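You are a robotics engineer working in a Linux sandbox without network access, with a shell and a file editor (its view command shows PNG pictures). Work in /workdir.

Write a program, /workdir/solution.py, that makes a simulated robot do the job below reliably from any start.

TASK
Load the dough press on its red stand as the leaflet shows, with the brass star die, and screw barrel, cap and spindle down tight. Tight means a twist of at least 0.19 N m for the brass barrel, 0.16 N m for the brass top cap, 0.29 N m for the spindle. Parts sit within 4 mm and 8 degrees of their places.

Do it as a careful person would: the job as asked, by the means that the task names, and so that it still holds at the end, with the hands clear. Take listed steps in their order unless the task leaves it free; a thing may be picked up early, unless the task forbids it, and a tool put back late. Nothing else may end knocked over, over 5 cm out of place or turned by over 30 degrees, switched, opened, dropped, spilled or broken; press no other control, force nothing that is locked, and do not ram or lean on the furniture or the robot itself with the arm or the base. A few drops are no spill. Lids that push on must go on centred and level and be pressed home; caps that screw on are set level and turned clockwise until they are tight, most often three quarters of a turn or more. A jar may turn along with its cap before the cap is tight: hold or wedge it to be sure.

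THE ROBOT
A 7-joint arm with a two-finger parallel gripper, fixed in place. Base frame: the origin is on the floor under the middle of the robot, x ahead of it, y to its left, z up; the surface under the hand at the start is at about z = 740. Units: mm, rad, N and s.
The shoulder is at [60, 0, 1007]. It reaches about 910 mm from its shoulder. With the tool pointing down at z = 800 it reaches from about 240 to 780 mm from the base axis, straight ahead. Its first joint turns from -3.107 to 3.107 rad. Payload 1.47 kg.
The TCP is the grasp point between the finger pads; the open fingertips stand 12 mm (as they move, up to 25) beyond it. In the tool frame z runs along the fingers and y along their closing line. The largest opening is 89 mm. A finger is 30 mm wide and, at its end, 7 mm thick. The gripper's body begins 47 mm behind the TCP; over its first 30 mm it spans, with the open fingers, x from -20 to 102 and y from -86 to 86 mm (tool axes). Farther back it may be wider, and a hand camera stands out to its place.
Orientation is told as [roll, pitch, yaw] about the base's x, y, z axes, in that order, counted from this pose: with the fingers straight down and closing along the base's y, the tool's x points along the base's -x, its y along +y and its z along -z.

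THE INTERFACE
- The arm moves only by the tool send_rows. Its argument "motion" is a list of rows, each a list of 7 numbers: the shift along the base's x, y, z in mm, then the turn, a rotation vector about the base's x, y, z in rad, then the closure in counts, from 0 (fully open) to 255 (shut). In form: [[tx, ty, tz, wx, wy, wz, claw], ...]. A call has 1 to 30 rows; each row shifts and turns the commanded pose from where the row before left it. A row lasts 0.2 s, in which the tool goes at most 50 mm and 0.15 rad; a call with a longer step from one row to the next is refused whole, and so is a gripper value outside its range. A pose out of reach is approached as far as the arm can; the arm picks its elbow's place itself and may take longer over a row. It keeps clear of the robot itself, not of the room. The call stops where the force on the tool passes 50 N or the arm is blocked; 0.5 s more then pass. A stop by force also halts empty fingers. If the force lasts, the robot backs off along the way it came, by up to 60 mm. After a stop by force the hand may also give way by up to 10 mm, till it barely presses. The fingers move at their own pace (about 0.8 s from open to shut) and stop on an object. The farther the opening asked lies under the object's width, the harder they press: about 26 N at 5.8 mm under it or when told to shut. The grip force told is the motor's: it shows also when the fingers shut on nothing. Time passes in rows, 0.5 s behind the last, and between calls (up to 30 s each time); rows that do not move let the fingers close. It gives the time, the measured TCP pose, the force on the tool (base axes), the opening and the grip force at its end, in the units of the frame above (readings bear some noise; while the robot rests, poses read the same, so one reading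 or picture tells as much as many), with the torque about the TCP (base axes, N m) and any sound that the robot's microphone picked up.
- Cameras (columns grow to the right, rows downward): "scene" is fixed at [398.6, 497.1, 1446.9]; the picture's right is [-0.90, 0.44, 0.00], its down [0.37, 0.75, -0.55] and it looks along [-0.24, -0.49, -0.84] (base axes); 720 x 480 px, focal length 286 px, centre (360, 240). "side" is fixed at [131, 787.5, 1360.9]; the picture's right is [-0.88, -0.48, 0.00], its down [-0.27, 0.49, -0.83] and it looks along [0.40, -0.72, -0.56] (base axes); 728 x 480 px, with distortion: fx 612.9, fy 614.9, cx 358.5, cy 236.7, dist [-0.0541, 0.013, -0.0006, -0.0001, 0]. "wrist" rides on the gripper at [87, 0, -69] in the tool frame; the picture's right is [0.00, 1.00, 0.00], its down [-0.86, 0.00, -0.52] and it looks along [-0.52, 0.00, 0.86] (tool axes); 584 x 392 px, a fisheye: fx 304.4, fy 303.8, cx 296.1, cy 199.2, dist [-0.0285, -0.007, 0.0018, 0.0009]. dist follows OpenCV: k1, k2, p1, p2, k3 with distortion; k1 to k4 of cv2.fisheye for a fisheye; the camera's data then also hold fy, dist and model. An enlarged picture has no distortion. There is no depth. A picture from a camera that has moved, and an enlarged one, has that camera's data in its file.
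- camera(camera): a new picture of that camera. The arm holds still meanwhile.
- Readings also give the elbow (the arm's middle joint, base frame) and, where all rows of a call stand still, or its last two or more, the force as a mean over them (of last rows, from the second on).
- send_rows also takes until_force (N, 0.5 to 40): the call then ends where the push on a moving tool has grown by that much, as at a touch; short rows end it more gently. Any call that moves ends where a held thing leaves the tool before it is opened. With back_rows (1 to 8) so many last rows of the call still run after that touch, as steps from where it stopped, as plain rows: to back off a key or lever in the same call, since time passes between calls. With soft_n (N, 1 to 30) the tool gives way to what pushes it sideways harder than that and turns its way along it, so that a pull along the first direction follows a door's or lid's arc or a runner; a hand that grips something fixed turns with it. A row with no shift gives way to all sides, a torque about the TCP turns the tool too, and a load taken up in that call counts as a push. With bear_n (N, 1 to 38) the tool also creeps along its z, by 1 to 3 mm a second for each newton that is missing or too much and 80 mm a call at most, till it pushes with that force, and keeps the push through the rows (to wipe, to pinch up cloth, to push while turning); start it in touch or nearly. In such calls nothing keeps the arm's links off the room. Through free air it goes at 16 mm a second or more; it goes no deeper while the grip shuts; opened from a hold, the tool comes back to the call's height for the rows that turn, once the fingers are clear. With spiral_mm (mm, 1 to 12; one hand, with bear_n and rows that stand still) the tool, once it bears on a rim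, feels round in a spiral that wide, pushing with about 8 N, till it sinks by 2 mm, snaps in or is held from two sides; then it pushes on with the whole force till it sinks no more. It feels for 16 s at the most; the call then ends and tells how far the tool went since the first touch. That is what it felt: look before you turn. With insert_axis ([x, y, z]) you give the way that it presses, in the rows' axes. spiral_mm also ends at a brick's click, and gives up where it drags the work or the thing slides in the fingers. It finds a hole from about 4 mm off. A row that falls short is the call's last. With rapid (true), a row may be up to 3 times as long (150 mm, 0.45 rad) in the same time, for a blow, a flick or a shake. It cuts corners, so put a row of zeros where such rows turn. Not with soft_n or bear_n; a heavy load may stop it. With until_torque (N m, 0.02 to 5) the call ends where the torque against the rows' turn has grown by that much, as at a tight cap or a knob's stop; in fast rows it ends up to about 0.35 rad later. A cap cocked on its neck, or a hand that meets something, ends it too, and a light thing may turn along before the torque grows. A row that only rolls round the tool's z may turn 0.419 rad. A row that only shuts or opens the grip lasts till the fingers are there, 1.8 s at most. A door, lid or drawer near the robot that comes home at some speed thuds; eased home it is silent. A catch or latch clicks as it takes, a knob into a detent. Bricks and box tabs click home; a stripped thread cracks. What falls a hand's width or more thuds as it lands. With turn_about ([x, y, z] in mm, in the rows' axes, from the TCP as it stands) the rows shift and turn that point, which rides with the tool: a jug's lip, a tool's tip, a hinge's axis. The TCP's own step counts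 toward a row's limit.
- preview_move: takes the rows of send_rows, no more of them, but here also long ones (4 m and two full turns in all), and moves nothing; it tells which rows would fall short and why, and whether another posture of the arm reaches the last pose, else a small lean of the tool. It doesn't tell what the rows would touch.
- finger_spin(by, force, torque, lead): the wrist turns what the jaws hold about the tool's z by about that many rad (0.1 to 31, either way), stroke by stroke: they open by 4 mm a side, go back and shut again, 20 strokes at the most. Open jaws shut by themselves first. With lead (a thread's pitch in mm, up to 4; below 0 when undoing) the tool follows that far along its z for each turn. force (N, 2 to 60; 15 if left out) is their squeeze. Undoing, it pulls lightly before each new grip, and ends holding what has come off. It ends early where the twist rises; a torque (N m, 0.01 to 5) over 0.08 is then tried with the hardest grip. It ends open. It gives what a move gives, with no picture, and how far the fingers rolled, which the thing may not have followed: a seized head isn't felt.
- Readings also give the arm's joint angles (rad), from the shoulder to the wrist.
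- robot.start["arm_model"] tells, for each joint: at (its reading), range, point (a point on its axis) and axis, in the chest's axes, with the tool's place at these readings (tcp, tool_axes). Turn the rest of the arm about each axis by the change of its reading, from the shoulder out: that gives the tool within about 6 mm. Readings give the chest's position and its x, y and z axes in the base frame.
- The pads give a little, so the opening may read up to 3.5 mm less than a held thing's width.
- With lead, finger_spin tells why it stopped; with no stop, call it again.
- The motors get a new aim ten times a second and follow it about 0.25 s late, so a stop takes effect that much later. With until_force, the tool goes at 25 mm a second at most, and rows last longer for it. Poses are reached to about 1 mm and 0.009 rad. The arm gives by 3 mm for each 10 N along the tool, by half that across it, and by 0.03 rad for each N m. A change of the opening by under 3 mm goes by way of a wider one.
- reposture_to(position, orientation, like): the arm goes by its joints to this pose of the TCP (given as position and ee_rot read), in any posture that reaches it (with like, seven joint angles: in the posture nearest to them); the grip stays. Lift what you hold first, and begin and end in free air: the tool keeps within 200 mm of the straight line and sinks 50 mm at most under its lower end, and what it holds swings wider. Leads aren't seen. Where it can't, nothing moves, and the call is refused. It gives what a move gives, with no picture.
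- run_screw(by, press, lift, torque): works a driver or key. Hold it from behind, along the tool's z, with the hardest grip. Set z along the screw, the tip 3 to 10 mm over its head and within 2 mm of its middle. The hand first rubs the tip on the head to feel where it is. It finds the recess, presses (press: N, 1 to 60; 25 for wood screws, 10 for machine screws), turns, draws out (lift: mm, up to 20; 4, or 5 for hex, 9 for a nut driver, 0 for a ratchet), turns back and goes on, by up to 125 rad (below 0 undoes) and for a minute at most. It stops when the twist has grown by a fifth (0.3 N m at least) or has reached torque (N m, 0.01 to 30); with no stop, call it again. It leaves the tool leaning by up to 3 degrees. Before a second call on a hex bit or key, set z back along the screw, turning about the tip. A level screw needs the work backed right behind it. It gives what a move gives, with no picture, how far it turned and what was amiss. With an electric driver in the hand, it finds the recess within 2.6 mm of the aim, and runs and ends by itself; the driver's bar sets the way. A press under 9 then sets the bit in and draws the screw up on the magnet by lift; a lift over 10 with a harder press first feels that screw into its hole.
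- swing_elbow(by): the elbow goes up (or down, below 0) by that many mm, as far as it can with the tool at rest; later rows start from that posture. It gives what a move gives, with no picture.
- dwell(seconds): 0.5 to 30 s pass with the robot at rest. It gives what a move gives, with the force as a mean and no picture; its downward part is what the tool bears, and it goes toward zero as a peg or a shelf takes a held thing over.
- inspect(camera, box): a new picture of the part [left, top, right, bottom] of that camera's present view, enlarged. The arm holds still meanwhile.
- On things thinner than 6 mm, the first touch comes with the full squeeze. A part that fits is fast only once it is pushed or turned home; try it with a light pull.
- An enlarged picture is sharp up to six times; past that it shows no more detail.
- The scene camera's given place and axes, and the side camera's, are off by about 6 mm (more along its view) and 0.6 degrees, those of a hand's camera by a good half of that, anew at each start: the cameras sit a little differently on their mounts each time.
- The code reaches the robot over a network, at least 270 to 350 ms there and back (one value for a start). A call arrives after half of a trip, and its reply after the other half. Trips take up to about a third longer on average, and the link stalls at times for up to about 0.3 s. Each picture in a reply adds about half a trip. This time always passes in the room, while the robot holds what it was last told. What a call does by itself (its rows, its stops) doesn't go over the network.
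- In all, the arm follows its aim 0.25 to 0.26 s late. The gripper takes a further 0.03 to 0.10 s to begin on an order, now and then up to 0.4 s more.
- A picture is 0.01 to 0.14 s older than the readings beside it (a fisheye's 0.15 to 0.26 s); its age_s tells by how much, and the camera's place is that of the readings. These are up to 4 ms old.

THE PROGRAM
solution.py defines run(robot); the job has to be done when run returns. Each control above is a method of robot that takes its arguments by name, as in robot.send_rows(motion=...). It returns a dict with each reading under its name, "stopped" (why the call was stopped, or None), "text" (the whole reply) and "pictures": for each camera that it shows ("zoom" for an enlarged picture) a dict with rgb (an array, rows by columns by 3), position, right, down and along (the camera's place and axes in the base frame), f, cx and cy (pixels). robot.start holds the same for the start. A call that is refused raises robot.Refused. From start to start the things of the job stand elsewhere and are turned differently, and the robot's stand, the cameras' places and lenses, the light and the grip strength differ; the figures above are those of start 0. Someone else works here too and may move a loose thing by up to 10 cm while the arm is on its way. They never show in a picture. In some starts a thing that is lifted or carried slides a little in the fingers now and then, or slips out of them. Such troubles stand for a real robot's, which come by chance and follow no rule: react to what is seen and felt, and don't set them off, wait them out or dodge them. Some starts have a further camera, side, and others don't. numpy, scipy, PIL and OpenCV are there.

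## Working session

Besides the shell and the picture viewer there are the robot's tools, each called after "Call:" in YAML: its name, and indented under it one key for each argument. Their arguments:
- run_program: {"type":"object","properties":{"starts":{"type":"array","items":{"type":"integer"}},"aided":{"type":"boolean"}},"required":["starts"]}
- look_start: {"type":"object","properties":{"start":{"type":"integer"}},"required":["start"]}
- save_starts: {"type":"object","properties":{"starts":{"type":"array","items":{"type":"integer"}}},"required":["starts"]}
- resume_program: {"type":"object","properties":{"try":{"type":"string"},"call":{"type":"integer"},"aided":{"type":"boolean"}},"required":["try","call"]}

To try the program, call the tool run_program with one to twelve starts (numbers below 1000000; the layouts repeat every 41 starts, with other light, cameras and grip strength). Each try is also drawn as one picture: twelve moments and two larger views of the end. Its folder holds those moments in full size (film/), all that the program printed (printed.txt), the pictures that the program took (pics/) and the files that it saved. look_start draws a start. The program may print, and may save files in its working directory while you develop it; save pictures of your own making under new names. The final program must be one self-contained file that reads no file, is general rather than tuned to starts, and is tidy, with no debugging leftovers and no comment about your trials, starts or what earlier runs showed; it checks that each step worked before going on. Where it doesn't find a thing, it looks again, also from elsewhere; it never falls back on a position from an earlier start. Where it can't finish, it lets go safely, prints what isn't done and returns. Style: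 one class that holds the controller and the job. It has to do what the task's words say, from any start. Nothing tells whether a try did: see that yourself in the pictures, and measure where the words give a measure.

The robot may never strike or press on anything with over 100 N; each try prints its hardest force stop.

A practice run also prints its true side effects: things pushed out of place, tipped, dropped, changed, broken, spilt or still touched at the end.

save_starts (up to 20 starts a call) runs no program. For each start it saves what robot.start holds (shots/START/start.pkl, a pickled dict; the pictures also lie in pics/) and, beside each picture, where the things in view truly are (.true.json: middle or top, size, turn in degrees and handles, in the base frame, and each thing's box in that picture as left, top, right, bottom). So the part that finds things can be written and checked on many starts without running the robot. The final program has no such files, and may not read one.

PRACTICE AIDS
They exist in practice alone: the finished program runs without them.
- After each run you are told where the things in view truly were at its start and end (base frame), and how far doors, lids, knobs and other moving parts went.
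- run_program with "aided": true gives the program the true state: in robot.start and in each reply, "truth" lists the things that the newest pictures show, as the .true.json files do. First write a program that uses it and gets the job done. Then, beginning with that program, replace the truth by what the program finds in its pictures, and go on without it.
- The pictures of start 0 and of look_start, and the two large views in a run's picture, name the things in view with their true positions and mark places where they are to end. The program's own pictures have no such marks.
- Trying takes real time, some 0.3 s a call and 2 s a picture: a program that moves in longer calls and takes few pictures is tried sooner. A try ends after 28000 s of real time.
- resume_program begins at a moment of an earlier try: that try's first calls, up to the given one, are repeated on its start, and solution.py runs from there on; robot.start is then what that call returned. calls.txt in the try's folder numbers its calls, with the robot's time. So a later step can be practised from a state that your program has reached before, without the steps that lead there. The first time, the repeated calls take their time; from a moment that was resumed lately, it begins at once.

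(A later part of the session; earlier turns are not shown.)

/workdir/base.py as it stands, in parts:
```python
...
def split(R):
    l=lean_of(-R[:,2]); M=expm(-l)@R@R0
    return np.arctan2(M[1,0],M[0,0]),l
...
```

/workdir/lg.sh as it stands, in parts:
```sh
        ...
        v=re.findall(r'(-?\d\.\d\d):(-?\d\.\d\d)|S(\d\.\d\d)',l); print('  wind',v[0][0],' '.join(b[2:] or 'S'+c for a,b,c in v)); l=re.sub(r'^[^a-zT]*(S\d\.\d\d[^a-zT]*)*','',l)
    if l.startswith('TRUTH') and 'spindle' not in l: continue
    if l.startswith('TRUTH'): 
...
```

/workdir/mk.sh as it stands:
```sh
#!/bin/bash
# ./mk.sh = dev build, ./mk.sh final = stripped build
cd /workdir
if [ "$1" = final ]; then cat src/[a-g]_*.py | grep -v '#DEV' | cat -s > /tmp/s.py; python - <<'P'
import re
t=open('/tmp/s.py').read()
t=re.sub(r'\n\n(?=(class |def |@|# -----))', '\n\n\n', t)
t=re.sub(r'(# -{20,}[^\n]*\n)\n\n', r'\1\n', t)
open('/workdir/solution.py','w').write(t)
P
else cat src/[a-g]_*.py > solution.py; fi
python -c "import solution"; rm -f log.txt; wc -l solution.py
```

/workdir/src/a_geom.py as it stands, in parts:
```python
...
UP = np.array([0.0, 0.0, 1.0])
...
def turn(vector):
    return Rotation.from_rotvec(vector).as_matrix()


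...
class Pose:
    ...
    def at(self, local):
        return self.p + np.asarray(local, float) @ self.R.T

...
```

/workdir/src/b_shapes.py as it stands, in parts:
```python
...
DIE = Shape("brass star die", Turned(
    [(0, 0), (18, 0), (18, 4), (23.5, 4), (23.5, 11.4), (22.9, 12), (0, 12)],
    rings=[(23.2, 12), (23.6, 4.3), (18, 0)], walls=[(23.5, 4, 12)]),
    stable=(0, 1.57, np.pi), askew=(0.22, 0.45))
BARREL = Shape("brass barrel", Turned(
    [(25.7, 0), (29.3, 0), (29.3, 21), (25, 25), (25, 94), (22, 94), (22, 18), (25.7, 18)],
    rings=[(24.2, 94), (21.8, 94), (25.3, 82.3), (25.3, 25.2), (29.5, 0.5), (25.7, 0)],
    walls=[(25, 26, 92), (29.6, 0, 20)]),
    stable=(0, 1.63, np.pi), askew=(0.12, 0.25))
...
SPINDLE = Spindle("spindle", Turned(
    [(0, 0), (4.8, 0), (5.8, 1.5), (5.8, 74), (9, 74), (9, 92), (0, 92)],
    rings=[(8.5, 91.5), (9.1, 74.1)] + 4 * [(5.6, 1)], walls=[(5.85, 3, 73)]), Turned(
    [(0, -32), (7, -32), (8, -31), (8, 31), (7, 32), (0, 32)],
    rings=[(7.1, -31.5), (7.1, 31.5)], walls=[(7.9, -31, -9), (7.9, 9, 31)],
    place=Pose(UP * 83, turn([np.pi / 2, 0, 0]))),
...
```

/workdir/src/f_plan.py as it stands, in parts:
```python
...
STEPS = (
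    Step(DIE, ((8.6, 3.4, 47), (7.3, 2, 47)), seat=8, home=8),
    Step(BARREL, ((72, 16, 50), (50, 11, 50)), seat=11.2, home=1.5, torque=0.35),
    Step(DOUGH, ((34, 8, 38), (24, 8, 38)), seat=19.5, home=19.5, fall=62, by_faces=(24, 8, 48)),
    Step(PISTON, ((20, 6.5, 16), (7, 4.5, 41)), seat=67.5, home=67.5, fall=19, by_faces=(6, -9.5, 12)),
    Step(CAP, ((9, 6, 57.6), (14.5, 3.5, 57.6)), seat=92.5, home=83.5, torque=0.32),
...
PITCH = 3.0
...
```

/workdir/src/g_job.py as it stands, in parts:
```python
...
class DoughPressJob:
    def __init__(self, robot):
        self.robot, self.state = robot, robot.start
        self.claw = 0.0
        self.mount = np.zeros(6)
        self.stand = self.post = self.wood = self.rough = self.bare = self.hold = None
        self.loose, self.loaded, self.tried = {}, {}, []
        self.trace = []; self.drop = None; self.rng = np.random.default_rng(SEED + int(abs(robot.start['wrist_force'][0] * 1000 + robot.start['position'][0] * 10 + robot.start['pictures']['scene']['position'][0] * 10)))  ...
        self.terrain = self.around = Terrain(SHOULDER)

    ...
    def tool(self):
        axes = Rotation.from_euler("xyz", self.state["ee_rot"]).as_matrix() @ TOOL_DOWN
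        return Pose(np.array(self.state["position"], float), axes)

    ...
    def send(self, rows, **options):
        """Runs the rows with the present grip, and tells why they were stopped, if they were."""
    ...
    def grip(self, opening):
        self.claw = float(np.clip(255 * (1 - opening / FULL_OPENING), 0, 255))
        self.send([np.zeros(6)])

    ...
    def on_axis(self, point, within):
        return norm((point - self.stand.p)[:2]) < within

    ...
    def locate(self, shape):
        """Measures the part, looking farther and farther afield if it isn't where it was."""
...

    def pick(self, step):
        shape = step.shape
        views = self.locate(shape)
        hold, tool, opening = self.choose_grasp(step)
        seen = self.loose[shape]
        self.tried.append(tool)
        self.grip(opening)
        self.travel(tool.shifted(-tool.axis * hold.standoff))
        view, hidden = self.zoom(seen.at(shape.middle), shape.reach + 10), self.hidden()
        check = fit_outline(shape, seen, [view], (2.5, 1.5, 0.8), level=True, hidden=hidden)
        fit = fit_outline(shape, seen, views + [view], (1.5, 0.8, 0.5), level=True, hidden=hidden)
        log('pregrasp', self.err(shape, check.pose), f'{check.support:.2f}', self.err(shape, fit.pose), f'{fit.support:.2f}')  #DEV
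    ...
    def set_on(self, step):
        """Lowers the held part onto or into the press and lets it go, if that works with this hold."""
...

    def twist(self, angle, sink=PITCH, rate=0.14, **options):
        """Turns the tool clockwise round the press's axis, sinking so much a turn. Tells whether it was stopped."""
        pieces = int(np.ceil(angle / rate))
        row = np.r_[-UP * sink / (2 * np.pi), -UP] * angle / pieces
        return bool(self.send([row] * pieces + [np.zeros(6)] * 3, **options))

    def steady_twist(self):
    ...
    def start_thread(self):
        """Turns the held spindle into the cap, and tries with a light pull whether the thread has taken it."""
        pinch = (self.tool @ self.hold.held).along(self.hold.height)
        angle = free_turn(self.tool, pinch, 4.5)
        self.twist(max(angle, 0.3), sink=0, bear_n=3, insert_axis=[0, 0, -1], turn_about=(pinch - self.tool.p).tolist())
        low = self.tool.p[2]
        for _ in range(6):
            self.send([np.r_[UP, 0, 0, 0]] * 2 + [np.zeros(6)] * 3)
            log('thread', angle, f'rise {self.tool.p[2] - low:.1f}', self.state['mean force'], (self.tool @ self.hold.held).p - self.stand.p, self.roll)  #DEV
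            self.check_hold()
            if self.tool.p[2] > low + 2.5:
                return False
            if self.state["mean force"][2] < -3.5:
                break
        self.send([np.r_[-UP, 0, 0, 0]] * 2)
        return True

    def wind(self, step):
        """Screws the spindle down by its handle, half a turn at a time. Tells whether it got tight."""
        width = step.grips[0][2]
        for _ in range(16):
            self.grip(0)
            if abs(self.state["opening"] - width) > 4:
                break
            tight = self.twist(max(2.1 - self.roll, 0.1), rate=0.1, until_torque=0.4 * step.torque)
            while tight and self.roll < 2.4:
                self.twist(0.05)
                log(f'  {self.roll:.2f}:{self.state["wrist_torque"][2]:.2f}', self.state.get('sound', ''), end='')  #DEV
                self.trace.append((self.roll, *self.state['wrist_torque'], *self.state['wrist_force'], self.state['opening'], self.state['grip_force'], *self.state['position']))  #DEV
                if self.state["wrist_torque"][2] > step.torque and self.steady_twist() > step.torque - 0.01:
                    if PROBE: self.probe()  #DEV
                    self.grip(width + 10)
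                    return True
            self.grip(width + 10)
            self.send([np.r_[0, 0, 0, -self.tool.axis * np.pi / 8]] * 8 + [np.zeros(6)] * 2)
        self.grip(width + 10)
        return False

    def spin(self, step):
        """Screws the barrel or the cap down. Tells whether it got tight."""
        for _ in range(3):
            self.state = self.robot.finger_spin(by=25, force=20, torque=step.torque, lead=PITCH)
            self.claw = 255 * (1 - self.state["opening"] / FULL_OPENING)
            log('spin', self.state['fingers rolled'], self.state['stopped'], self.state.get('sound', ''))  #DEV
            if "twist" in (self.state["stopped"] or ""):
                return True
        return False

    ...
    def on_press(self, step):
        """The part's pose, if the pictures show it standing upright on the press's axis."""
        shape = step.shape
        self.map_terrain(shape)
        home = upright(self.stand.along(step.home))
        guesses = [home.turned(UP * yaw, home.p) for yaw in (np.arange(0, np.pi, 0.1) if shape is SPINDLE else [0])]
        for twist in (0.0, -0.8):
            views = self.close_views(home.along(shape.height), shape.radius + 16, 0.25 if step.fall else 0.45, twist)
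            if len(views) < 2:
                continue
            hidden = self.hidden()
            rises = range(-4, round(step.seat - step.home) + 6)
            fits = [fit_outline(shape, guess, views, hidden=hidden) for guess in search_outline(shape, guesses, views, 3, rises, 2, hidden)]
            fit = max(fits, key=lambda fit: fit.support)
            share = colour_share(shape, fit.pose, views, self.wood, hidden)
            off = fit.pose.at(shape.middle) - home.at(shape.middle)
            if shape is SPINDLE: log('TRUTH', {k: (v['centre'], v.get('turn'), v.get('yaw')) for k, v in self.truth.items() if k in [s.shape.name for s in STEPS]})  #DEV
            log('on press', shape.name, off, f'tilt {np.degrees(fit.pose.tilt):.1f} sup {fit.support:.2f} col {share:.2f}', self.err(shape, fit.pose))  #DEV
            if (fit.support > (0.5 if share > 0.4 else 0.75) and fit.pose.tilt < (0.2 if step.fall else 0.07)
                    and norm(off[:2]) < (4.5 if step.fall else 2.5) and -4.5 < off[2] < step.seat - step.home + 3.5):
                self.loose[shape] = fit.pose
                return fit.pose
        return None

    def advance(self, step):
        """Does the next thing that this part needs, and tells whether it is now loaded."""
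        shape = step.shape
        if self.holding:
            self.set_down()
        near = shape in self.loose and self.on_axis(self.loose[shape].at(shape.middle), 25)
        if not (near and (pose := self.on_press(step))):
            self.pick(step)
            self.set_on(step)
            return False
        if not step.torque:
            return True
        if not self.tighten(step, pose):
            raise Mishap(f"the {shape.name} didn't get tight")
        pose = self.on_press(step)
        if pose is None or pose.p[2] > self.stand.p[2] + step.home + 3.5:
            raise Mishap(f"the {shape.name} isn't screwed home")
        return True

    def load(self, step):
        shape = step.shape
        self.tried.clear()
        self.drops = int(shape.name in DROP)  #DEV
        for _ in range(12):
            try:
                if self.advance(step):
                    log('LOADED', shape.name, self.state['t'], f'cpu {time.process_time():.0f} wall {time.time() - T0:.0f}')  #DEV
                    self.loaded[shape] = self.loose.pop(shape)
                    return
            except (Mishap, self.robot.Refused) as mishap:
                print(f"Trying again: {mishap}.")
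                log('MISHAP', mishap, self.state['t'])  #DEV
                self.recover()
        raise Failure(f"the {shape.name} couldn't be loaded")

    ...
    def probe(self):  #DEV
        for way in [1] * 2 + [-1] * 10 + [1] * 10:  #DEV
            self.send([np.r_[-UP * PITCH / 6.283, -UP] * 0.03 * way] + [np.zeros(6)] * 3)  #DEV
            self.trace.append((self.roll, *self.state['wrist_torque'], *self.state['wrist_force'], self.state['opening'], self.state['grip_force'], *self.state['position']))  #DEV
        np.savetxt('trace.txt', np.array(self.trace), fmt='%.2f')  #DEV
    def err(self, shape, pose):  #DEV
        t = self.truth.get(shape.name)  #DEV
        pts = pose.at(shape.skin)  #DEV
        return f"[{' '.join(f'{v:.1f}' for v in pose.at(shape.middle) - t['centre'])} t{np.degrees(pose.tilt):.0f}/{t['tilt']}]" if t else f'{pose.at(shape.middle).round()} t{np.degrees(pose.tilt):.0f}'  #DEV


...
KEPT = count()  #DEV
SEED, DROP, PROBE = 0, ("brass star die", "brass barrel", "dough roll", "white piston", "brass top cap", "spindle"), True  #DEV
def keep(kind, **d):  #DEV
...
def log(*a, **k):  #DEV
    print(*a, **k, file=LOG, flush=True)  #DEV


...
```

View /workdir/runs/030_start5/film.png

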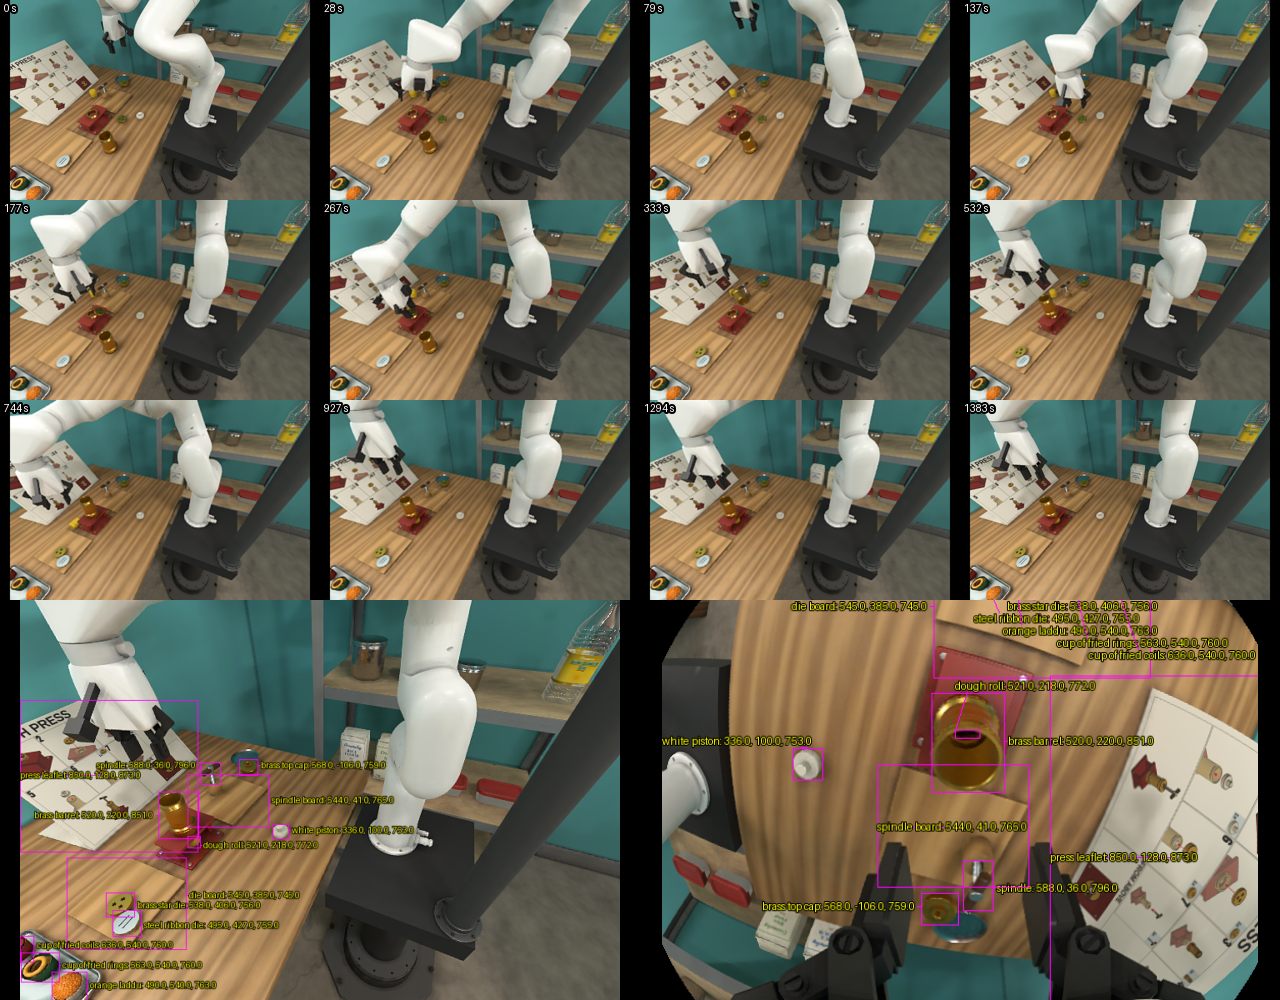

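```bash
cd /workdir; for r in runs/02[3-9]_start* runs/030_start*; do l=$(grep -E "^  -?[0-9]\.[0-9]+:" $r/log.txt 2>/dev/null | head -1 | cut -c1-12); [ -n "$l" ] && echo "$r $l | $(grep -E '^spin' $r/log.txt | awk '{printf "%s ", $2}') | $(grep -E 'on press (brass barrel|brass top cap|dough|white)' $r/log.txt | sed -E 's/.*\[ *([-0-9.]+) +([-0-9.]+) +([-0-9.]+) *\] tilt ([0-9.]+).*/\3\/\4/' | tr '\n' ' ' | cut -c1-90) | $(grep -E '^set on' $r/log.txt | tail -1 | cut -c8-50)"; done
```

```text
runs/023_start3   0.87:0.13  | 19.042 18.518  | 9.54/0.1 0.05/0.1 -1.5/1.5 -1.38/1.9 9.16/0.2 0.06/0.2  | short 0.8 [  0.51   0.17 106.55] True [-0.4
runs/024_start0   0.89:0.11  | 19.042 18.605  | 9.67/0.1 0.23/0.1 -1.41/2.0 -1.56/1.6 8.55/0.1 0.12/0.3  | short 0.2 [ -0.41  -0.53 105.9 ] True [-0.8
runs/024_start1   0.98:0.12  | 19.6 18.954  | 9.79/0.1 0.31/0.1 -1.4/1.4 -1.41/2.0 9.15/0.1 0.16/0.2  | short -0.2 [  0.31  -0.24 105.5 ] True [-0.
runs/024_start2   1.44:0.14  | 18.954 18.588  | 9.02/0.0 0.58/0.1 -1.1/1.1 -1.42/1.9 9.02/0.1 0.06/0.2  | short 0.5 [ -0.41   0.35 106.21] True [-1.3
runs/026_start2   0.74:0.11  | 19.46 18.413  | 8.98/0.1 0.02/0.1 -1.31/1.8 -1.31/1.8 9.04/0.1 -0.04/0.2  | short -0.1 [  0.49  -0.05 105.6 ] True [0.3
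runs/026_start4   0.81:0.14  | 19.548 0.017 18.692  | 9.23/0.2 -0.04/0.2 -1.76/2.0 -0.94/1.8 9.09/0.2 0.17/0.1  | short 0.3 [  0.37   0.57 105.97] True [1.1,
runs/027_start10   1.36:0.12  | 18.78 19.234  | 9.1/0.1 0.24/0.1 -1.15/2.0 -1.16/1.5 8.66/0.1 -0./0.3  | short 0.5 [ -0.02   0.64 106.22] True [0.4,
runs/027_start13   0.93:0.11  | 19.216 18.692  | 9.18/0.1 -0.22/0.0 -2.15/0.2 -2./1.4 8.16/0.1 -0.7/0.1  | short 0.4 [ -0.8   -0.08 106.1 ] True [-0.8
runs/027_start19   0.83:0.13  | 19.059 18.692  | 9.29/0.0 0.37/0.1 -1.33/1.9 -1.31/2.5 9.27/0.1 0.14/0.2  | short 0.6 [ -0.48  -0.29 106.29] True [-0.3
runs/027_start20   0.74:0.11  | 19.234 18.954  | 9.07/0.1 -0.16/0.1 -1.55/1.5 -1.23/1.6 8.95/0.0 0.08/0.1  | short -0.0 [  0.32   0.08 105.66] True [2.3
runs/027_start9   0.91:0.12  | 19.216 18.762  | 8.88/0.1 -0.37/0.2 -1.78/1.2 -1.97/2.1 8.34/0.2 -0.31/0.4  | short 0.1 [ -0.01   0.35 105.82] True [-0.1
runs/029_start14   1.44:0.10  | 18.588 19.042  | 3.6/0.2 0.71/1.5 8.84/0.1 0.55/0.1 -6.51/2.3 -5./4.6 -0.99/1.5 2.97/9.9 5.24/6.3 1.18/1.8  | short -0.2 [  0.43   0.28 105.47] True [0.6
runs/029_start6   0.75:0.10  | 19.042 18.623  | -7.03/2.2 3.24/2.3 9.51/0.0 0.46/0.0 -7.57/3.0 -7./1.2 -1.12/2.1 -0.23/5.0 0.24/4.0 -1.07/ | short 0.9 [  0.3    0.38 106.55] True [0.4,
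runs/030_start11   0.83:0.12  | 19.373 0.017 19.234  | -0.92/1.2 1.29/2.7 9.64/0.1 0.49/0.1 -1.36/1.9 -0.8/2.2 -6.11/2.8 -2.04/6.5 9.34/0.3 0.28/ | short 0.2 [ 1.02  0.26 92.77] True [0.4, 1.
runs/030_start12   0.86:0.14  | 19.652 18.71  | 0.18/1.7 1.59/1.7 9.29/0.1 0.19/0.1 -6.23/3.0 -5.94/4.3 -0.87/2.3 -5.22/6.1 -6.48/5.8 -1.2 | short 0.3 [ -0.44  -0.67 105.99] True [-2.6
runs/030_start15   0.87:0.13  | 19.408 19.059  | -3.65/0.7 -3.09/2.5 9.33/0.1 0.36/0.0 -1.61/1.2 -2.54/7.1 4.06/3.5 -1.16/1.9 8.92/0.2 -0.1 | short 0.8 [ -0.06   0.35 106.46] True [-0.6
runs/030_start16   1.42:0.12  | 19.024 18.692  | 9.4/0.1 -0.09/0.1 -6.04/5.7 -5.54/3.1 -1.62/2.0 1./10.2 -1.96/12.2 0.59/9.2 -3.97/10.1 -1. | short 0.4 [ -0.61   0.69 106.14] True [0.6,
runs/030_start8   0.95:0.14  | 19.408 18.518  | 5.74/1.3 0.19/3.7 9.5/0.1 0.32/0.0 -8.67/9.0 -7.76/6.7 -0.84/2.4 -0.34/6.1 -0.41/4.2 -0.8/ | short -0.1 [  0.32  -0.9  105.59] True [0.1
```

```bash
cd /workdir; python - <<'P'
def sub(path, a, b):
    t=open(path).read(); assert t.count(a)==1,(path,a,t.count(a)); open(path,'w').write(t.replace(a,b))
g='src/g_job.py'
sub(g,'''            tight = self.twist(max(2.1 - self.roll, 0.1), rate=0.1, until_torque=0.4 * step.torque)
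''','''            first = self.roll
            tight = self.twist(max(2.1 - first, 0.1), rate=0.1, until_torque=0.4 * step.torque)
''')
sub(g,'''            self.send([np.r_[0, 0, 0, -self.tool.axis * np.pi / 8]] * 8 + [np.zeros(6)] * 2)
''','''            sink = np.r_[-UP * PITCH * (self.roll - first) / (2 * np.pi), 0, 0, 0]
            self.send([sink] + [np.r_[0, 0, 0, -self.tool.axis * np.pi / 8]] * 8 + [np.zeros(6)] * 2)
            log(f'z{self.tool.p[2]:.1f}', end=' ')  #DEV
''')
sub(g,'''    def twist(self, angle, sink=PITCH, rate=0.14, **options):
        """Turns the tool clockwise round the press's axis, sinking so much a turn. Tells whether it was stopped."""
        pieces = int(np.ceil(angle / rate))
        row = np.r_[-UP * sink / (2 * np.pi), -UP] * angle / pieces
        return bool(self.send([row] * pieces + [np.zeros(6)] * 3, **options))
''','''    def twist(self, angle, rate=0.14, **options):
        """Turns the tool clockwise round the press's axis, and tells whether it was stopped."""
        pieces = int(np.ceil(angle / rate))
        return bool(self.send([np.r_[0, 0, 0, -UP * angle / pieces]] * pieces + [np.zeros(6)] * 3, **options))
''')
sub(g,'self.twist(max(angle, 0.3), sink=0, bear_n','self.twist(max(angle, 0.3), bear_n')
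sub(g,'''            if "twist" in (self.state["stopped"] or ""):
''','''            if "twist" in (self.state["stopped"] or ""):
                if PROBE: self.probe2(step)  #DEV
''')
sub(g,'''            if shape is SPINDLE: log('TRUTH', ''','''            if step.torque: log('TRUTH', ''')
sub(g,'''        for way in [1] * 2 + [-1] * 10 + [1] * 10:  #DEV
            self.send([np.r_[-UP * PITCH / 6.283, -UP] * 0.03 * way] + [np.zeros(6)] * 3)  #DEV
''','''        for way in [1] * 12:  #DEV
            if self.state['wrist_torque'][2] > 0.7: break  #DEV
            self.send([np.r_[0, 0, 0, -UP] * 0.04 * way] + [np.zeros(6)] * 3)  #DEV
''')
sub(g,'''    def err(self, shape, pose):  #DEV''','''    def probe2(self, step):  #DEV
        o = self.state['opening']; r0 = self.roll  #DEV
        self.send([np.r_[0, 0, 0, -UP * (0.5 - r0) / 12]] * 12 + [np.zeros(6)] * 2); self.grip(0)  #DEV
        out = [f'PROBE {step.shape.name} r0 {r0:.2f} z {self.tool.p[2] - self.stand.p[2]:.1f} grip {self.state["grip_force"]}']  #DEV
        for way, n in ((0.03, 12), (-0.15, 6), (0.1, 20)):  #DEV
            for _ in range(n):  #DEV
                self.send([np.r_[0, 0, 0, -UP * way]] + [np.zeros(6)] * 3)  #DEV
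                out.append(f'{self.roll:.2f}:{self.state["wrist_torque"][2]:.2f}')  #DEV
                if way > 0 and self.state["wrist_torque"][2] > 0.4: break  #DEV
            out.append('|')  #DEV
        log(*out); self.grip(o)  #DEV
    def err(self, shape, pose):  #DEV''')
sub(g,'SEED, DROP, PROBE = 0, ("brass star die", "brass barrel", "dough roll", "white piston", "brass top cap", "spindle"), True','SEED, DROP, PROBE = 0, (), True')
# re-check of the die after the barrel has fallen near the press
sub(g,'''    def pick(self, step):
        shape = step.shape
        views = self.locate(shape)
''','''    def pick(self, step, views):
        shape = step.shape
''')
sub(g,'''        if not (near and (pose := self.on_press(step))):
            self.pick(step)
            self.set_on(step)
            return False
''','''        if not (near and (pose := self.on_press(step))):
            views = self.locate(shape)
            if self.die_in_doubt and not self.on_axis(self.loose[shape].at(shape.middle), 90):
                self.die_in_doubt = False
                self.loose[DIE] = self.loaded.pop(DIE)
                self.load(STEPS[0])
            else:
                self.pick(step, views)
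                if not self.die_in_doubt:
                    self.set_on(step)
            return False
        self.die_in_doubt = False
''')
sub(g,'''            self.hold = None
            self.grip(max''','''            self.die_in_doubt |= shape is BARREL and self.on_axis(place, 120)
            self.hold = None
            self.grip(max''')
sub(g,'''        self.loose, self.loaded, self.tried = {}, {}, []
''','''        self.loose, self.loaded, self.tried = {}, {}, []
        self.die_in_doubt = False
''')
sub(g,'''        self.drops = int(shape.name in DROP)  #DEV
''','''        self.drops = int(shape.name in DROP); DROP[:] = [n for n in DROP if n != shape.name]  #DEV
''')
sub(g,'SEED, DROP, PROBE = 0, (), True','SEED, DROP, PROBE = 0, [], True')
P
./mk.sh
```

```text
1702 solution.py
```

Call:
run_program:
  starts: [17,18,21,22,23,25,27,28]
  aided: true

```text
start 17: the program ran to its end; ended at 1184 s after 413 calls; force stops 0; side effects: none; picture: runs/031_start17/film.png
truly, at the start (base frame, mm): brass star die middle [655.0, 315.0, 746.0], turned 74.0 degrees; dough roll middle [607.0, 8.0, 764.0], turned -180.0 degrees; white piston middle [669.0, 165.0, 753.0], turned 87.0 degrees; brass barrel middle [521.0, 460.0, 797.0], turned -163.0 degrees; brass top cap middle [445.0, 368.0, 757.0], turned -162.0 degrees; spindle middle [590.0, 145.0, 796.0], turned -90.0 degrees; spindle board middle [545.0, 145.0, 765.0], turned -90.0 degrees; steel saucer middle [515.0, -25.0, 746.0], turned 90.0 degrees
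truly, at the end (base frame, mm): brass star die middle [521.0, 320.0, 816.0], turned 63.0 degrees; dough roll middle [519.0, 320.0, 846.0], turned -160.0 degrees; white piston middle [520.0, 321.0, 883.0], turned 105.0 degrees; brass barrel middle [520.0, 320.0, 851.0], turned 96.0 degrees; brass top cap middle [520.0, 320.0, 899.0], turned 149.0 degrees; spindle middle [520.0, 320.0, 942.0], turned 17.0 degrees; spindle board middle [545.0, 145.0, 765.0], turned -90.0 degrees; die board middle [497.0, 505.0, 745.0], turned -94.0 degrees; press leaflet middle [821.0, 226.0, 873.0], turned -93.0 degrees; steel ribbon die middle [450.0, 551.0, 755.0], turned -94.0 degrees
Trying again: the brass barrel slipped out.
The press is loaded and screwed tight.

start 18: the program ran to its end; ended at 1028 s after 355 calls; force stops 0; side effects: none; picture: runs/031_start18/film.png
truly, at the start (base frame, mm): brass star die middle [715.0, 135.0, 746.0], turned 28.0 degrees; dough roll middle [666.0, 47.0, 764.0], turned 73.0 degrees; white piston middle [662.0, -222.0, 753.0], turned 154.0 degrees; brass barrel middle [639.0, 312.0, 792.0], turned -16.0 degrees; brass top cap middle [440.0, -79.0, 752.0], turned -116.0 degrees; spindle middle [640.0, -105.0, 796.0], turned -90.0 degrees; steel saucer middle [565.0, -275.0, 746.0], turned 90.0 degrees; spindle board middle [595.0, -105.0, 765.0], turned -90.0 degrees
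truly, at the end (base frame, mm): brass star die middle [571.0, 71.0, 816.0], turned 19.0 degrees; dough roll middle [569.0, 70.0, 846.0], turned 77.0 degrees; white piston middle [570.0, 69.0, 883.0], turned 171.0 degrees; brass barrel middle [570.0, 70.0, 851.0], turned -80.0 degrees; brass top cap middle [570.0, 70.0, 899.0], turned -133.0 degrees; spindle middle [570.0, 70.0, 942.0], turned -14.0 degrees; die board middle [554.0, 232.0, 745.0], turned -93.0 degrees; spindle board middle [595.0, -105.0, 765.0], turned -90.0 degrees; steel ribbon die middle [506.0, 276.0, 755.0], turned -93.0 degrees; press leaflet middle [821.0, -174.0, 873.0], turned -92.0 degrees
The press is loaded and screwed tight.

start 21: the program ran to its end; ended at 928 s after 338 calls; force stops 0; side effects: none; picture: runs/031_start21/film.png
truly, at the start (base frame, mm): brass star die middle [660.0, 342.0, 746.0], turned -142.0 degrees; dough roll middle [704.0, 7.0, 764.0], turned -59.0 degrees; white piston middle [338.0, 139.0, 753.0], turned 78.0 degrees; brass barrel middle [406.0, 374.0, 787.0], turned 176.0 degrees; brass top cap middle [414.0, 270.0, 752.0], turned -140.0 degrees; spindle middle [590.0, 145.0, 796.0], turned -90.0 degrees; steel ribbon die middle [495.0, 527.0, 755.0], turned -90.0 degrees
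truly, at the end (base frame, mm): brass star die middle [520.0, 321.0, 816.0], turned -147.0 degrees; dough roll middle [520.0, 321.0, 846.0], turned -50.0 degrees; white piston middle [520.0, 320.0, 883.0], turned 88.0 degrees; brass barrel middle [520.0, 320.0, 851.0], turned 119.0 degrees; brass top cap middle [520.0, 320.0, 899.0], turned -152.0 degrees; spindle middle [520.0, 320.0, 942.0], turned 18.0 degrees; spindle board middle [545.0, 145.0, 765.0], turned -90.0 degrees; die board middle [545.0, 485.0, 745.0], turned -90.0 degrees; steel ribbon die middle [495.0, 527.0, 755.0], turned -90.0 degrees; press leaflet middle [862.0, 255.0, 873.0], turned -85.0 degrees
The press is loaded and screwed tight.

start 22: the program ran to its end; ended at 954 s after 340 calls; force stops 0; side effects: none; picture: runs/031_start22/film.png
truly, at the start (base frame, mm): brass star die middle [677.0, 298.0, 746.0], turned -40.0 degrees; dough roll middle [508.0, -109.0, 764.0], turned -140.0 degrees; white piston middle [398.0, 409.0, 753.0], turned 51.0 degrees; brass barrel middle [608.0, 529.0, 797.0], turned 33.0 degrees; brass top cap middle [433.0, 131.0, 752.0], turned 91.0 degrees; spindle middle [658.0, 146.0, 796.0], turned -83.0 degrees; steel saucer middle [515.0, -25.0, 746.0], turned 90.0 degrees; spindle board middle [614.0, 140.0, 765.0], turned -83.0 degrees; rice flour tin lid middle [300.0, -440.0, 1064.0], turned 90.0 degrees
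truly, at the end (base frame, mm): brass star die middle [519.0, 320.0, 816.0], turned -48.0 degrees; dough roll middle [520.0, 320.0, 846.0], turned -77.0 degrees; white piston middle [520.0, 321.0, 883.0], turned 28.0 degrees; brass barrel middle [520.0, 320.0, 851.0], turned -18.0 degrees; brass top cap middle [520.0, 320.0, 899.0], turned 98.0 degrees; spindle middle [520.0, 320.0, 942.0], turned 19.0 degrees; die board middle [566.0, 477.0, 745.0], turned -98.0 degrees; steel ribbon die middle [522.0, 526.0, 755.0], turned -98.0 degrees; spindle board middle [614.0, 140.0, 765.0], turned -83.0 degrees; press leaflet middle [828.0, 157.0, 873.0], turned -91.0 degrees
The press is loaded and screwed tight.

start 23: the program ran to its end; ended at 1491 s after 519 calls; force stops 0; side effects: none; picture: runs/031_start23/film.png
truly, at the start (base frame, mm): brass star die middle [651.0, 349.0, 746.0], turned 136.0 degrees; dough roll middle [317.0, -41.0, 764.0], turned -117.0 degrees; white piston middle [648.0, 71.0, 760.0], turned 134.0 degrees; brass barrel middle [542.0, 442.0, 797.0], turned 157.0 degrees; brass top cap middle [303.0, 241.0, 752.0], turned 83.0 degrees; spindle middle [596.0, 148.0, 796.0], turned -89.0 degrees; steel saucer middle [515.0, -25.0, 746.0], turned 90.0 degrees; spindle board middle [551.0, 147.0, 765.0], turned -89.0 degrees
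truly, at the end (base frame, mm): brass star die middle [521.0, 321.0, 816.0], turned 118.0 degrees; dough roll middle [521.0, 321.0, 846.0], turned -71.0 degrees; white piston middle [520.0, 320.0, 883.0], turned 158.0 degrees; brass barrel middle [520.0, 320.0, 851.0], turned 141.0 degrees; brass top cap middle [520.0, 320.0, 899.0], turned 65.0 degrees; spindle middle [520.0, 320.0, 942.0], turned 18.0 degrees; spindle board middle [550.0, 149.0, 765.0], turned -88.0 degrees; die board middle [502.0, 495.0, 745.0], turned -74.0 degrees; steel ribbon die middle [442.0, 521.0, 755.0], turned -74.0 degrees; press leaflet middle [837.0, 211.0, 873.0], turned -86.0 degrees
Trying again: the brass star die slipped out.
Trying again: the brass star die isn't where it was.
Trying again: the brass barrel slipped out.
The press is loaded and screwed tight.

start 25: the program ran to its end; ended at 964 s after 346 calls; force stops 0; side effects: none; picture: runs/031_start25/film.png
truly, at the start (base frame, mm): brass star die middle [662.0, 359.0, 746.0], turned 82.0 degrees; dough roll middle [512.0, 22.0, 764.0], turned 170.0 degrees; white piston middle [365.0, 336.0, 753.0], turned -124.0 degrees; brass barrel middle [568.0, 436.0, 797.0], turned -161.0 degrees; brass top cap middle [628.0, 12.0, 761.0], turned 124.0 degrees; spindle middle [604.0, 156.0, 796.0], turned -89.0 degrees; steel ribbon die middle [460.0, 535.0, 755.0], turned -84.0 degrees; die board middle [514.0, 499.0, 745.0], turned -84.0 degrees; orange laddu middle [490.0, 640.0, 763.0], turned -176.0 degrees
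truly, at the end (base frame, mm): brass star die middle [519.0, 321.0, 816.0], turned 71.0 degrees; dough roll middle [520.0, 321.0, 846.0], turned -165.0 degrees; white piston middle [520.0, 320.0, 883.0], turned -154.0 degrees; brass barrel middle [520.0, 320.0, 851.0], turned 154.0 degrees; brass top cap middle [520.0, 320.0, 899.0], turned 124.0 degrees; spindle middle [520.0, 320.0, 942.0], turned 18.0 degrees; spindle board middle [559.0, 155.0, 765.0], turned -89.0 degrees; die board middle [514.0, 499.0, 745.0], turned -84.0 degrees; press leaflet middle [815.0, 295.0, 873.0], turned -91.0 degrees; steel ribbon die middle [460.0, 535.0, 755.0], turned -84.0 degrees
The press is loaded and screwed tight.

start 27: the program ran to its end; ended at 1031 s after 373 calls; force stops 0; side effects: none; picture: runs/031_start27/film.png
truly, at the start (base frame, mm): brass star die middle [645.0, 314.0, 753.0], turned 13.0 degrees; dough roll middle [454.0, -269.0, 764.0], turned -89.0 degrees; white piston middle [435.0, 31.0, 753.0], turned 34.0 degrees; brass barrel middle [745.0, 218.0, 787.0], turned -55.0 degrees; brass top cap middle [650.0, -302.0, 752.0], turned -16.0 degrees; spindle middle [716.0, -104.0, 796.0], turned -90.0 degrees; steel ribbon die middle [539.0, 288.0, 755.0], turned -97.0 degrees; orange laddu middle [540.0, 390.0, 763.0], turned -176.0 degrees; die board middle [584.0, 240.0, 745.0], turned -97.0 degrees; cup of fried rings middle [613.0, 390.0, 760.0], turned -35.0 degrees; orange laddu middle [540.0, 463.0, 763.0], turned 137.0 degrees
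truly, at the end (base frame, mm): brass star die middle [569.0, 71.0, 816.0], turned -37.0 degrees; dough roll middle [571.0, 69.0, 846.0], turned -56.0 degrees; white piston middle [569.0, 70.0, 883.0], turned 37.0 degrees; brass barrel middle [570.0, 70.0, 851.0], turned -126.0 degrees; brass top cap middle [570.0, 70.0, 899.0], turned 28.0 degrees; spindle middle [570.0, 70.0, 942.0], turned -14.0 degrees; die board middle [584.0, 240.0, 745.0], turned -97.0 degrees; spindle board middle [671.0, -104.0, 765.0], turned -90.0 degrees; steel ribbon die middle [539.0, 288.0, 755.0], turned -97.0 degrees; press leaflet middle [921.0, -23.0, 873.0], turned -93.0 degrees
Trying again: the arm didn't get there (out of reach).
The press is loaded and screwed tight.

start 28: the program ran to its end; ended at 927 s after 343 calls; force stops 0; side effects: none; picture: runs/031_start28/film.png
truly, at the start (base frame, mm): brass star die middle [570.0, 485.0, 756.0], turned -105.0 degrees; dough roll middle [429.0, 98.0, 764.0], turned -18.0 degrees; white piston middle [387.0, 165.0, 753.0], turned 28.0 degrees; brass barrel middle [674.0, 468.0, 792.0], turned 171.0 degrees; brass top cap middle [665.0, -20.0, 752.0], turned 39.0 degrees; spindle middle [637.0, 148.0, 796.0], turned -85.0 degrees; spindle board middle [592.0, 144.0, 765.0], turned -85.0 degrees; steel saucer middle [515.0, -25.0, 746.0], turned 90.0 degrees
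truly, at the end (base frame, mm): brass star die middle [520.0, 320.0, 816.0], turned -119.0 degrees; dough roll middle [521.0, 320.0, 846.0], turned -6.0 degrees; white piston middle [519.0, 320.0, 883.0], turned 34.0 degrees; brass barrel middle [520.0, 320.0, 851.0], turned 130.0 degrees; brass top cap middle [520.0, 320.0, 899.0], turned 75.0 degrees; spindle middle [520.0, 320.0, 942.0], turned 18.0 degrees; spindle board middle [592.0, 144.0, 765.0], turned -85.0 degrees; die board middle [564.0, 515.0, 745.0], turned -90.0 degrees; steel ribbon die middle [514.0, 557.0, 755.0], turned -90.0 degrees; press leaflet middle [836.0, 161.0, 873.0], turned -94.0 degrees
The press is loaded and screwed tight.
```

```bash
cd /workdir; for s in 17 18 21 22 23 25 27 28; do echo == $s; python - <<P
import numpy as np,re
L=open('runs/031_start$s/log.txt').read()
ys=[{k:v[2] for k,v in eval(m).items()} for m in re.findall(r'TRUTH (\{.*\})',L)]
print('barrel',[y.get('brass barrel') for y in ys],'cap',[y.get('brass top cap') for y in ys], re.findall(r'spin (\d\S+)',L), re.findall(r'z(\d+\.\d) ',L)[-1:])
for m in re.findall(r'PROBE (.*)',L):
    h,rest=re.match(r'(.*grip \S+) (.*)',m).groups(); print(' ',h[6:],' | '.join((p.split()[0].split(':')[0]+' '+' '.join(x.split(':')[1].replace('0.','') for x in p.split())+' '+p.split()[-1].split(':')[0]) for p in rest.split('|') if p.strip()))
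t=np.loadtxt('runs/031_start$s/trace.txt')
print('  spindle',t[0,0],' '.join(f'{r[3]:.2f}'[2:] for r in t),t[-1,0])
P
done
```

```text
== 17
barrel [-172.0, -172.0, 131.0, 100.0, 100.0, 100.0, 100.0, 96.0] cap [-162.0, -162.0, -162.0, -162.0, 154.0, 153.0, 153.0, 149.0] ['18.884', '18.692'] ['989.6']
  barrel r0 1.83 z 82.2 grip 27.7 0.58 -01 17 -09 -15 20 45 0.72 | 0.59 -45 -10 -06 -01 -03 -43 -0.13 | -0.06 33 37 26 -10 34 41 0.43
  top cap r0 1.30 z 110.8 grip 27.7 0.54 57 0.54 | 0.43 -28 -18 -09 -05 -04 -05 -0.30 | -0.21 04 06 -01 06 16 18 23 31 49 0.54
  spindle 0.95 10 15 15 17 16 21 22 21 29 23 30 32 32 33 41 40 42 45 46 48 49 59 61 46 30 27 19 16 13 08 2.24
== 18
barrel [-42.0, -74.0, -74.0, -75.0, -75.0, -80.0] cap [-116.0, -116.0, -103.0, -128.0, -128.0, -133.0] ['19.373', '3.316', '18.518'] ['989.7']
  barrel r0 0.05 z 84.5 grip 27.7 0.50 47 0.50 | 0.37 -16 -04 00 -05 03 -01 -0.36 | -0.26 -02 -04 -05 -03 02 -05 -01 35 53 0.50
  top cap r0 1.72 z 110.1 grip 27.8 0.54 14 09 33 56 0.61 | 0.49 -25 -15 -06 -03 -01 -02 -0.26 | -0.16 04 02 07 07 10 16 24 23 47 0.61
  spindle 0.94 11 11 12 13 17 19 20 23 23 27 23 23 27 34 34 41 39 41 49 49 47 53 65 69 43 37 31 22 21 14 11 2.29
== 21
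barrel [155.0, 123.0, 123.0, 122.0, 122.0, 119.0] cap [-140.0, -140.0, -149.0, -149.0, -149.0, -152.0] ['18.884', '18.692'] ['989.7']
  barrel r0 1.80 z 81.9 grip 28.0 0.59 33 14 08 19 34 46 0.73 | 0.62 -43 -08 -10 -24 -23 -32 -0.09 | -0.03 59 -0.03
  top cap r0 1.29 z 110.5 grip 27.4 0.54 38 49 0.57 | 0.45 -21 -21 -06 -05 -07 -03 -0.29 | -0.20 08 02 03 05 10 11 24 31 41 0.58
  spindle 0.9 14 14 15 16 20 15 23 20 24 25 27 31 29 34 33 37 40 46 48 44 56 73 1.9
== 22
barrel [19.0, -12.0, -12.0, -15.0, -15.0, -18.0] cap [91.0, 91.0, 103.0, 100.0, 100.0, 98.0] ['18.692', '18.867'] ['990.5']
  barrel r0 1.65 z 80.9 grip 27.7 0.58 21 19 10 -12 -07 48 0.72 | 0.60 -40 -24 -40 -17 -15 -50 -0.10 | -0.04 60 -0.04
  top cap r0 1.39 z 109.0 grip 27.5 0.56 34 26 16 09 17 53 0.70 | 0.57 -24 -17 -08 -04 -02 -01 -0.15 | -0.07 06 04 04 03 09 16 26 30 40 49 0.79
  spindle 0.94 10 14 12 17 19 18 20 22 23 23 27 29 28 37 33 39 37 47 47 50 60 66 76 1.94
== 23
barrel [176.0, 145.0, 145.0, 144.0, 144.0, 141.0] cap [83.0, 83.0, 69.0, 68.0, 69.0, 65.0] ['18.902', '18.692'] ['989.8']
  barrel r0 1.83 z 82.3 grip 27.9 0.58 -02 10 -22 07 06 49 0.71 | 0.59 -45 -21 -33 -28 -19 -44 -0.13 | -0.06 27 19 -06 -10 40 15 23 -11 53 0.71
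  top cap r0 1.34 z 109.1 grip 28.1 0.54 43 0.54 | 0.42 -29 -10 00 01 04 00 -0.31 | -0.22 -03 00 -03 -02 09 15 22 31 33 32 22 33 52 0.93
  spindle 0.96 14 10 17 14 17 23 25 24 23 25 29 29 35 32 37 41 44 45 47 58 65 68 54 37 29 26 22 19 12 08 05 2.32
== 25
barrel [-169.0, 160.0, 160.0, 157.0, 157.0, 154.0] cap [124.0, 124.0, 131.0, 127.0, 127.0, 124.0] ['18.692', '18.797'] ['989.8']
  barrel r0 1.71 z 80.3 grip 28.3 0.57 37 19 36 32 08 24 -04 09 25 55 0.83 | 0.70 -03 05 03 01 -02 01 -0.01 | 0.08 00 -02 07 02 06 -01 -07 -12 50 0.82
  top cap r0 1.29 z 108.1 grip 27.9 0.55 27 24 36 55 0.63 | 0.50 -25 -20 05 02 06 03 -0.22 | -0.13 -04 01 -01 -03 06 14 19 23 41 0.63
  spindle 0.92 10 12 20 17 19 17 26 24 26 25 30 26 30 32 38 34 39 39 44 56 68 76 1.91
== 27
barrel [-91.0, -119.0, -119.0, -122.0, -122.0, -126.0] cap [-16.0, -16.0, 35.0, 32.0, 32.0, 28.0] ['19.199', '0.192', '18.71'] ['988.6']
  barrel r0 0.31 z 81.7 grip 20.0 0.50 21 14 17 02 12 08 42 0.67 | 0.55 -24 02 03 -02 -05 -02 -0.15 | -0.06 04 04 -01 01 01 -05 01 13 44 0.67
  top cap r0 1.45 z 109.5 grip 20.1 0.53 41 0.53 | 0.41 -26 -18 -10 -06 -05 -04 -0.34 | -0.25 04 -01 04 04 10 17 24 26 34 41 0.63
  spindle 0.98 12 16 13 14 17 18 23 22 27 25 31 31 29 32 37 36 38 41 48 45 52 60 60 33 34 36 30 25 15 17 11 2.35
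== 28
barrel [166.0, 135.0, 135.0, 133.0, 133.0, 130.0] cap [39.0, 39.0, 80.0, 79.0, 79.0, 75.0] ['19.426', '18.71'] ['989.3']
  barrel r0 1.88 z 82.4 grip 28.1 0.59 19 33 23 13 01 02 18 35 43 0.82 | 0.71 -41 -28 -06 -48 -14 -38 -0.01 | 0.06 49 0.06
  top cap r0 1.32 z 110.8 grip 27.7 0.55 30 16 16 09 49 0.66 | 0.54 -31 -11 -01 -06 -01 -03 -0.20 | -0.10 01 03 07 04 10 17 19 27 41 0.66
  spindle 0.98 12 15 16 14 15 23 23 26 24 31 27 34 35 39 40 42 44 48 46 53 64 73 1.94
```

```bash
cd /workdir; sed -i "s/    if l.startswith('TRUTH') and 'spindle' not in l: continue/    if l.startswith(('TRUTH','PROBE')): continue/" lg.sh; ./lg.sh 031 17;  ./lg.sh 031 23; ./lg.sh 031 27; ./lg.sh 031 18
```

```text
=== /workdir/runs/031_start17
STOP stopped in row 8: the held thing left the tool 215.3 [525.0, 339.2, 929.3] [2.0, -1.2, 1.5]
MISHAP the barrel slipped out 215.3
examine barrel [-2.4 -1.4 -1.3 t16/19] sup 0.60 col 0.95
pregrasp [-0.9 -0.9 -0.4 t16/19] 0.69 [-2.3 -1.4 -1.3 t16/19] 0.64
set down barrel 0 lean 0.27 [486.66 1.11 0. ] [295.81 418.14 0. ]
z997.1 z996.2 z994.1 z993.0 z990.9 z989.6 0.95:0.10 1.00:0.15 1.04:0.15 1.09:0.17 1.14:0.16 1.19:0.21 1.23:0.22 1.28:0.21 1.33:0.29 1.38:0.23 1.43:0.30 1.48:0.32 1.52:0.3
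LOADED spindle 1181.0 cpu 158 wall 1218
=== /workdir/runs/031_start23
STOP stopped in row 9: the held thing left the tool 149.8 [544.3, 328.6, 863.9] [0.3, 0.1, 1.3]
MISHAP the die slipped out 149.8
pregrasp [1.4 73.4 -7.8 t0/0] 0.00 [-4.8 75.1 0.3 t0/0] 1.00
MISHAP the die isn't where it was 207.0
STOP stopped in row 8: the held thing left the tool 326.9 [528.7, 346.9, 929.3] [1.2, 0.3, 1.3]
MISHAP the barrel slipped out 326.9
examine barrel [-1.0 0.6 0.6 t102/101] sup 0.73 col 0.95
examine barrel [-1.1 0.5 0.4 t100/101] sup 0.76 col 0.87
grasp hold 0.00 lean 0.35 open 64 via 1.63 crowd 0.0 risk 0.00 [614.01 0.66 0.07]
held tied 0.49 25.4 slid 0.52 16.5 -6.3 -> [-1.05 0.34 2.41] 25.4 [0.5 0.1 -0.3 t68/75]
held tied 0.58 8.7 slid 0.60 8.7 0.9 -> [ 0.51 -0.19 2.69] 8.7 [-1.9 0.1 1.7 t85/88]
set down barrel 1.63 lean 0.08 [380.63 0.53 -1.93] [307.27 410.5 0. ]
examine barrel [-0.8 0.0 -0.3 t94/94] sup 0.70 col 0.90
grasp hold 0.00 lean 0.85 open 64 via None crowd 0.0 risk 0.18 [371.9 0.84 2.5 ]
pregrasp [-1.4 -0.2 0.8 t94/94] 0.79 [-1.1 -0.1 0.1 t94/94] 0.69
examine piston [-1.2 1.1 -0.4 t25/25] sup 0.87 col 1.00
set on short 6.4 [ 0.79 0.03 112.1 ] True [2.2, -0.1, 0.1] 64.0
spiral short 5.9 [ 0.26 0.09 111.61] None
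held tied 0.52 2.3 slid 0.55 1.5 2.0 level 0.36 -> [0.06 0.16 0.22] 2.3 [-1.7 1.5 6.5 t2/1]
held tied 0.60 0.4 slid 0.90 1.8 -0.3 level 0.58 -> [ 0.37 -0.14 -0.76] 0.0 [-2.3 1.7 7.4 t0/3]
set on short 9.4 [ -0.06 0.96 115.12] True [0.0, -0.4, 0.6] 64.0
spiral short 6.7 [ -0.47 0.18 112.41] 
held tied 0.58 2.4 slid 0.63 3.1 -1.9 level 0.39 -> [-0.11 0.1 -0.89] 2.4 [-1.8 2.0 8.0 t2/0]
held tied 0.58 0.2 slid 0.63 1.1 -2.1 level 0.57 -> [0.08 0.08 0.6 ] 0.0 [-2.7 1.7 7.0 t0/2]
set on short 9.8 [ 0.2 -0.02 115.5 ] True [0.1, -1.3, 0.6] 64.0
spiral short 6.5 [ -1.61 1.41 112.2 ] 
held tied 0.69 1.2 slid 0.91 0.1 -3.0 -> [-3.03 -0.67 6.93] 0.1 [-1.1 0.3 0.2 t0/0]
held tied 0.54 3.1 slid 0.92 0.5 0.3 -> [-0.07 -0.1 0.06] 3.1 [1.5 0.0 7.3 t3/1]
held tied 0.57 0.3 slid 0.93 3.0 0.6 level 0.59 -> [-0.34 -0.17 0.27] 0.0 [1.4 0.8 7.1 t0/3]
set down spindle 0 lean 0.14 [527.91 1.11 0.01] [307.27 410.5 0. ]
set on short 46.5 [ 76.83 -171.33 -5.71] True [-0.2, -0.4, -0.1] 64.0
spiral short 7.4 [ 75.31 -169.78 -44.79] 
examine spindle [-0.4 -0.3 1.3 t0/0] sup 0.67 col 0.73
z997.5 z995.9 z994.1 z992.6 z990.7 z989.8 0.96:0.14 1.00:0.10 1.05:0.17 1.10:0.14 1.15:0.17 1.20:0.23 1.25:0.25 1.30:0.24 1.35:0.23 1.40:0.25 1.44:0.29 1.50:0.29 1.54:0.3
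LOADED spindle 1488.1 cpu 237 wall 1571
=== /workdir/runs/031_start27
examine die [-0.6 -0.2 -0.3 t29/29] sup 0.98 col 0.98
MISHAP the arm didn't get there (out of reach) 140.8
examine die [-0.6 -0.3 -0.5 t29/29] sup 0.97 col 0.98
spin 19.199 None 
spin 0.192 the twist at the wrist rose to the torque asked for 
z997.6 z996.0 z994.1 z992.4 z990.6 z988.6 0.98:0.12 1.03:0.16 1.08:0.13 1.13:0.14 1.18:0.17 1.23:0.18 1.28:0.23 1.33:0.22 1.37:0.27 1.42:0.25 1.47:0.31 1.52:0.31 1.57:0.2
LOADED spindle 1027.8 cpu 112 wall 1090
=== /workdir/runs/031_start18
set on short 2.1 [-1.31 -0.54 10.07] True [0.4, -0.2, -0.2] 47.0
spiral short -0.1 [0.76 0.87 7.87] 
spin 19.373 None 
spin 3.316 the twist at the wrist rose to the torque asked for 
held tied 0.94 0.5 level 0.90 -> [-0.02 0.11 3.64] 0.5 [0.3 0.4 0.5 t1/0]
z997.3 z996.5 z994.9 z992.2 z990.6 z989.7 0.94:0.11 0.99:0.11 1.04:0.12 1.09:0.13 1.14:0.17 1.19:0.19 1.24:0.20 1.28:0.23 1.33:0.23 1.38:0.27 1.43:0.23 1.48:0.23 1.52:0.2
LOADED spindle 1024.9 cpu 93 wall 1065
```

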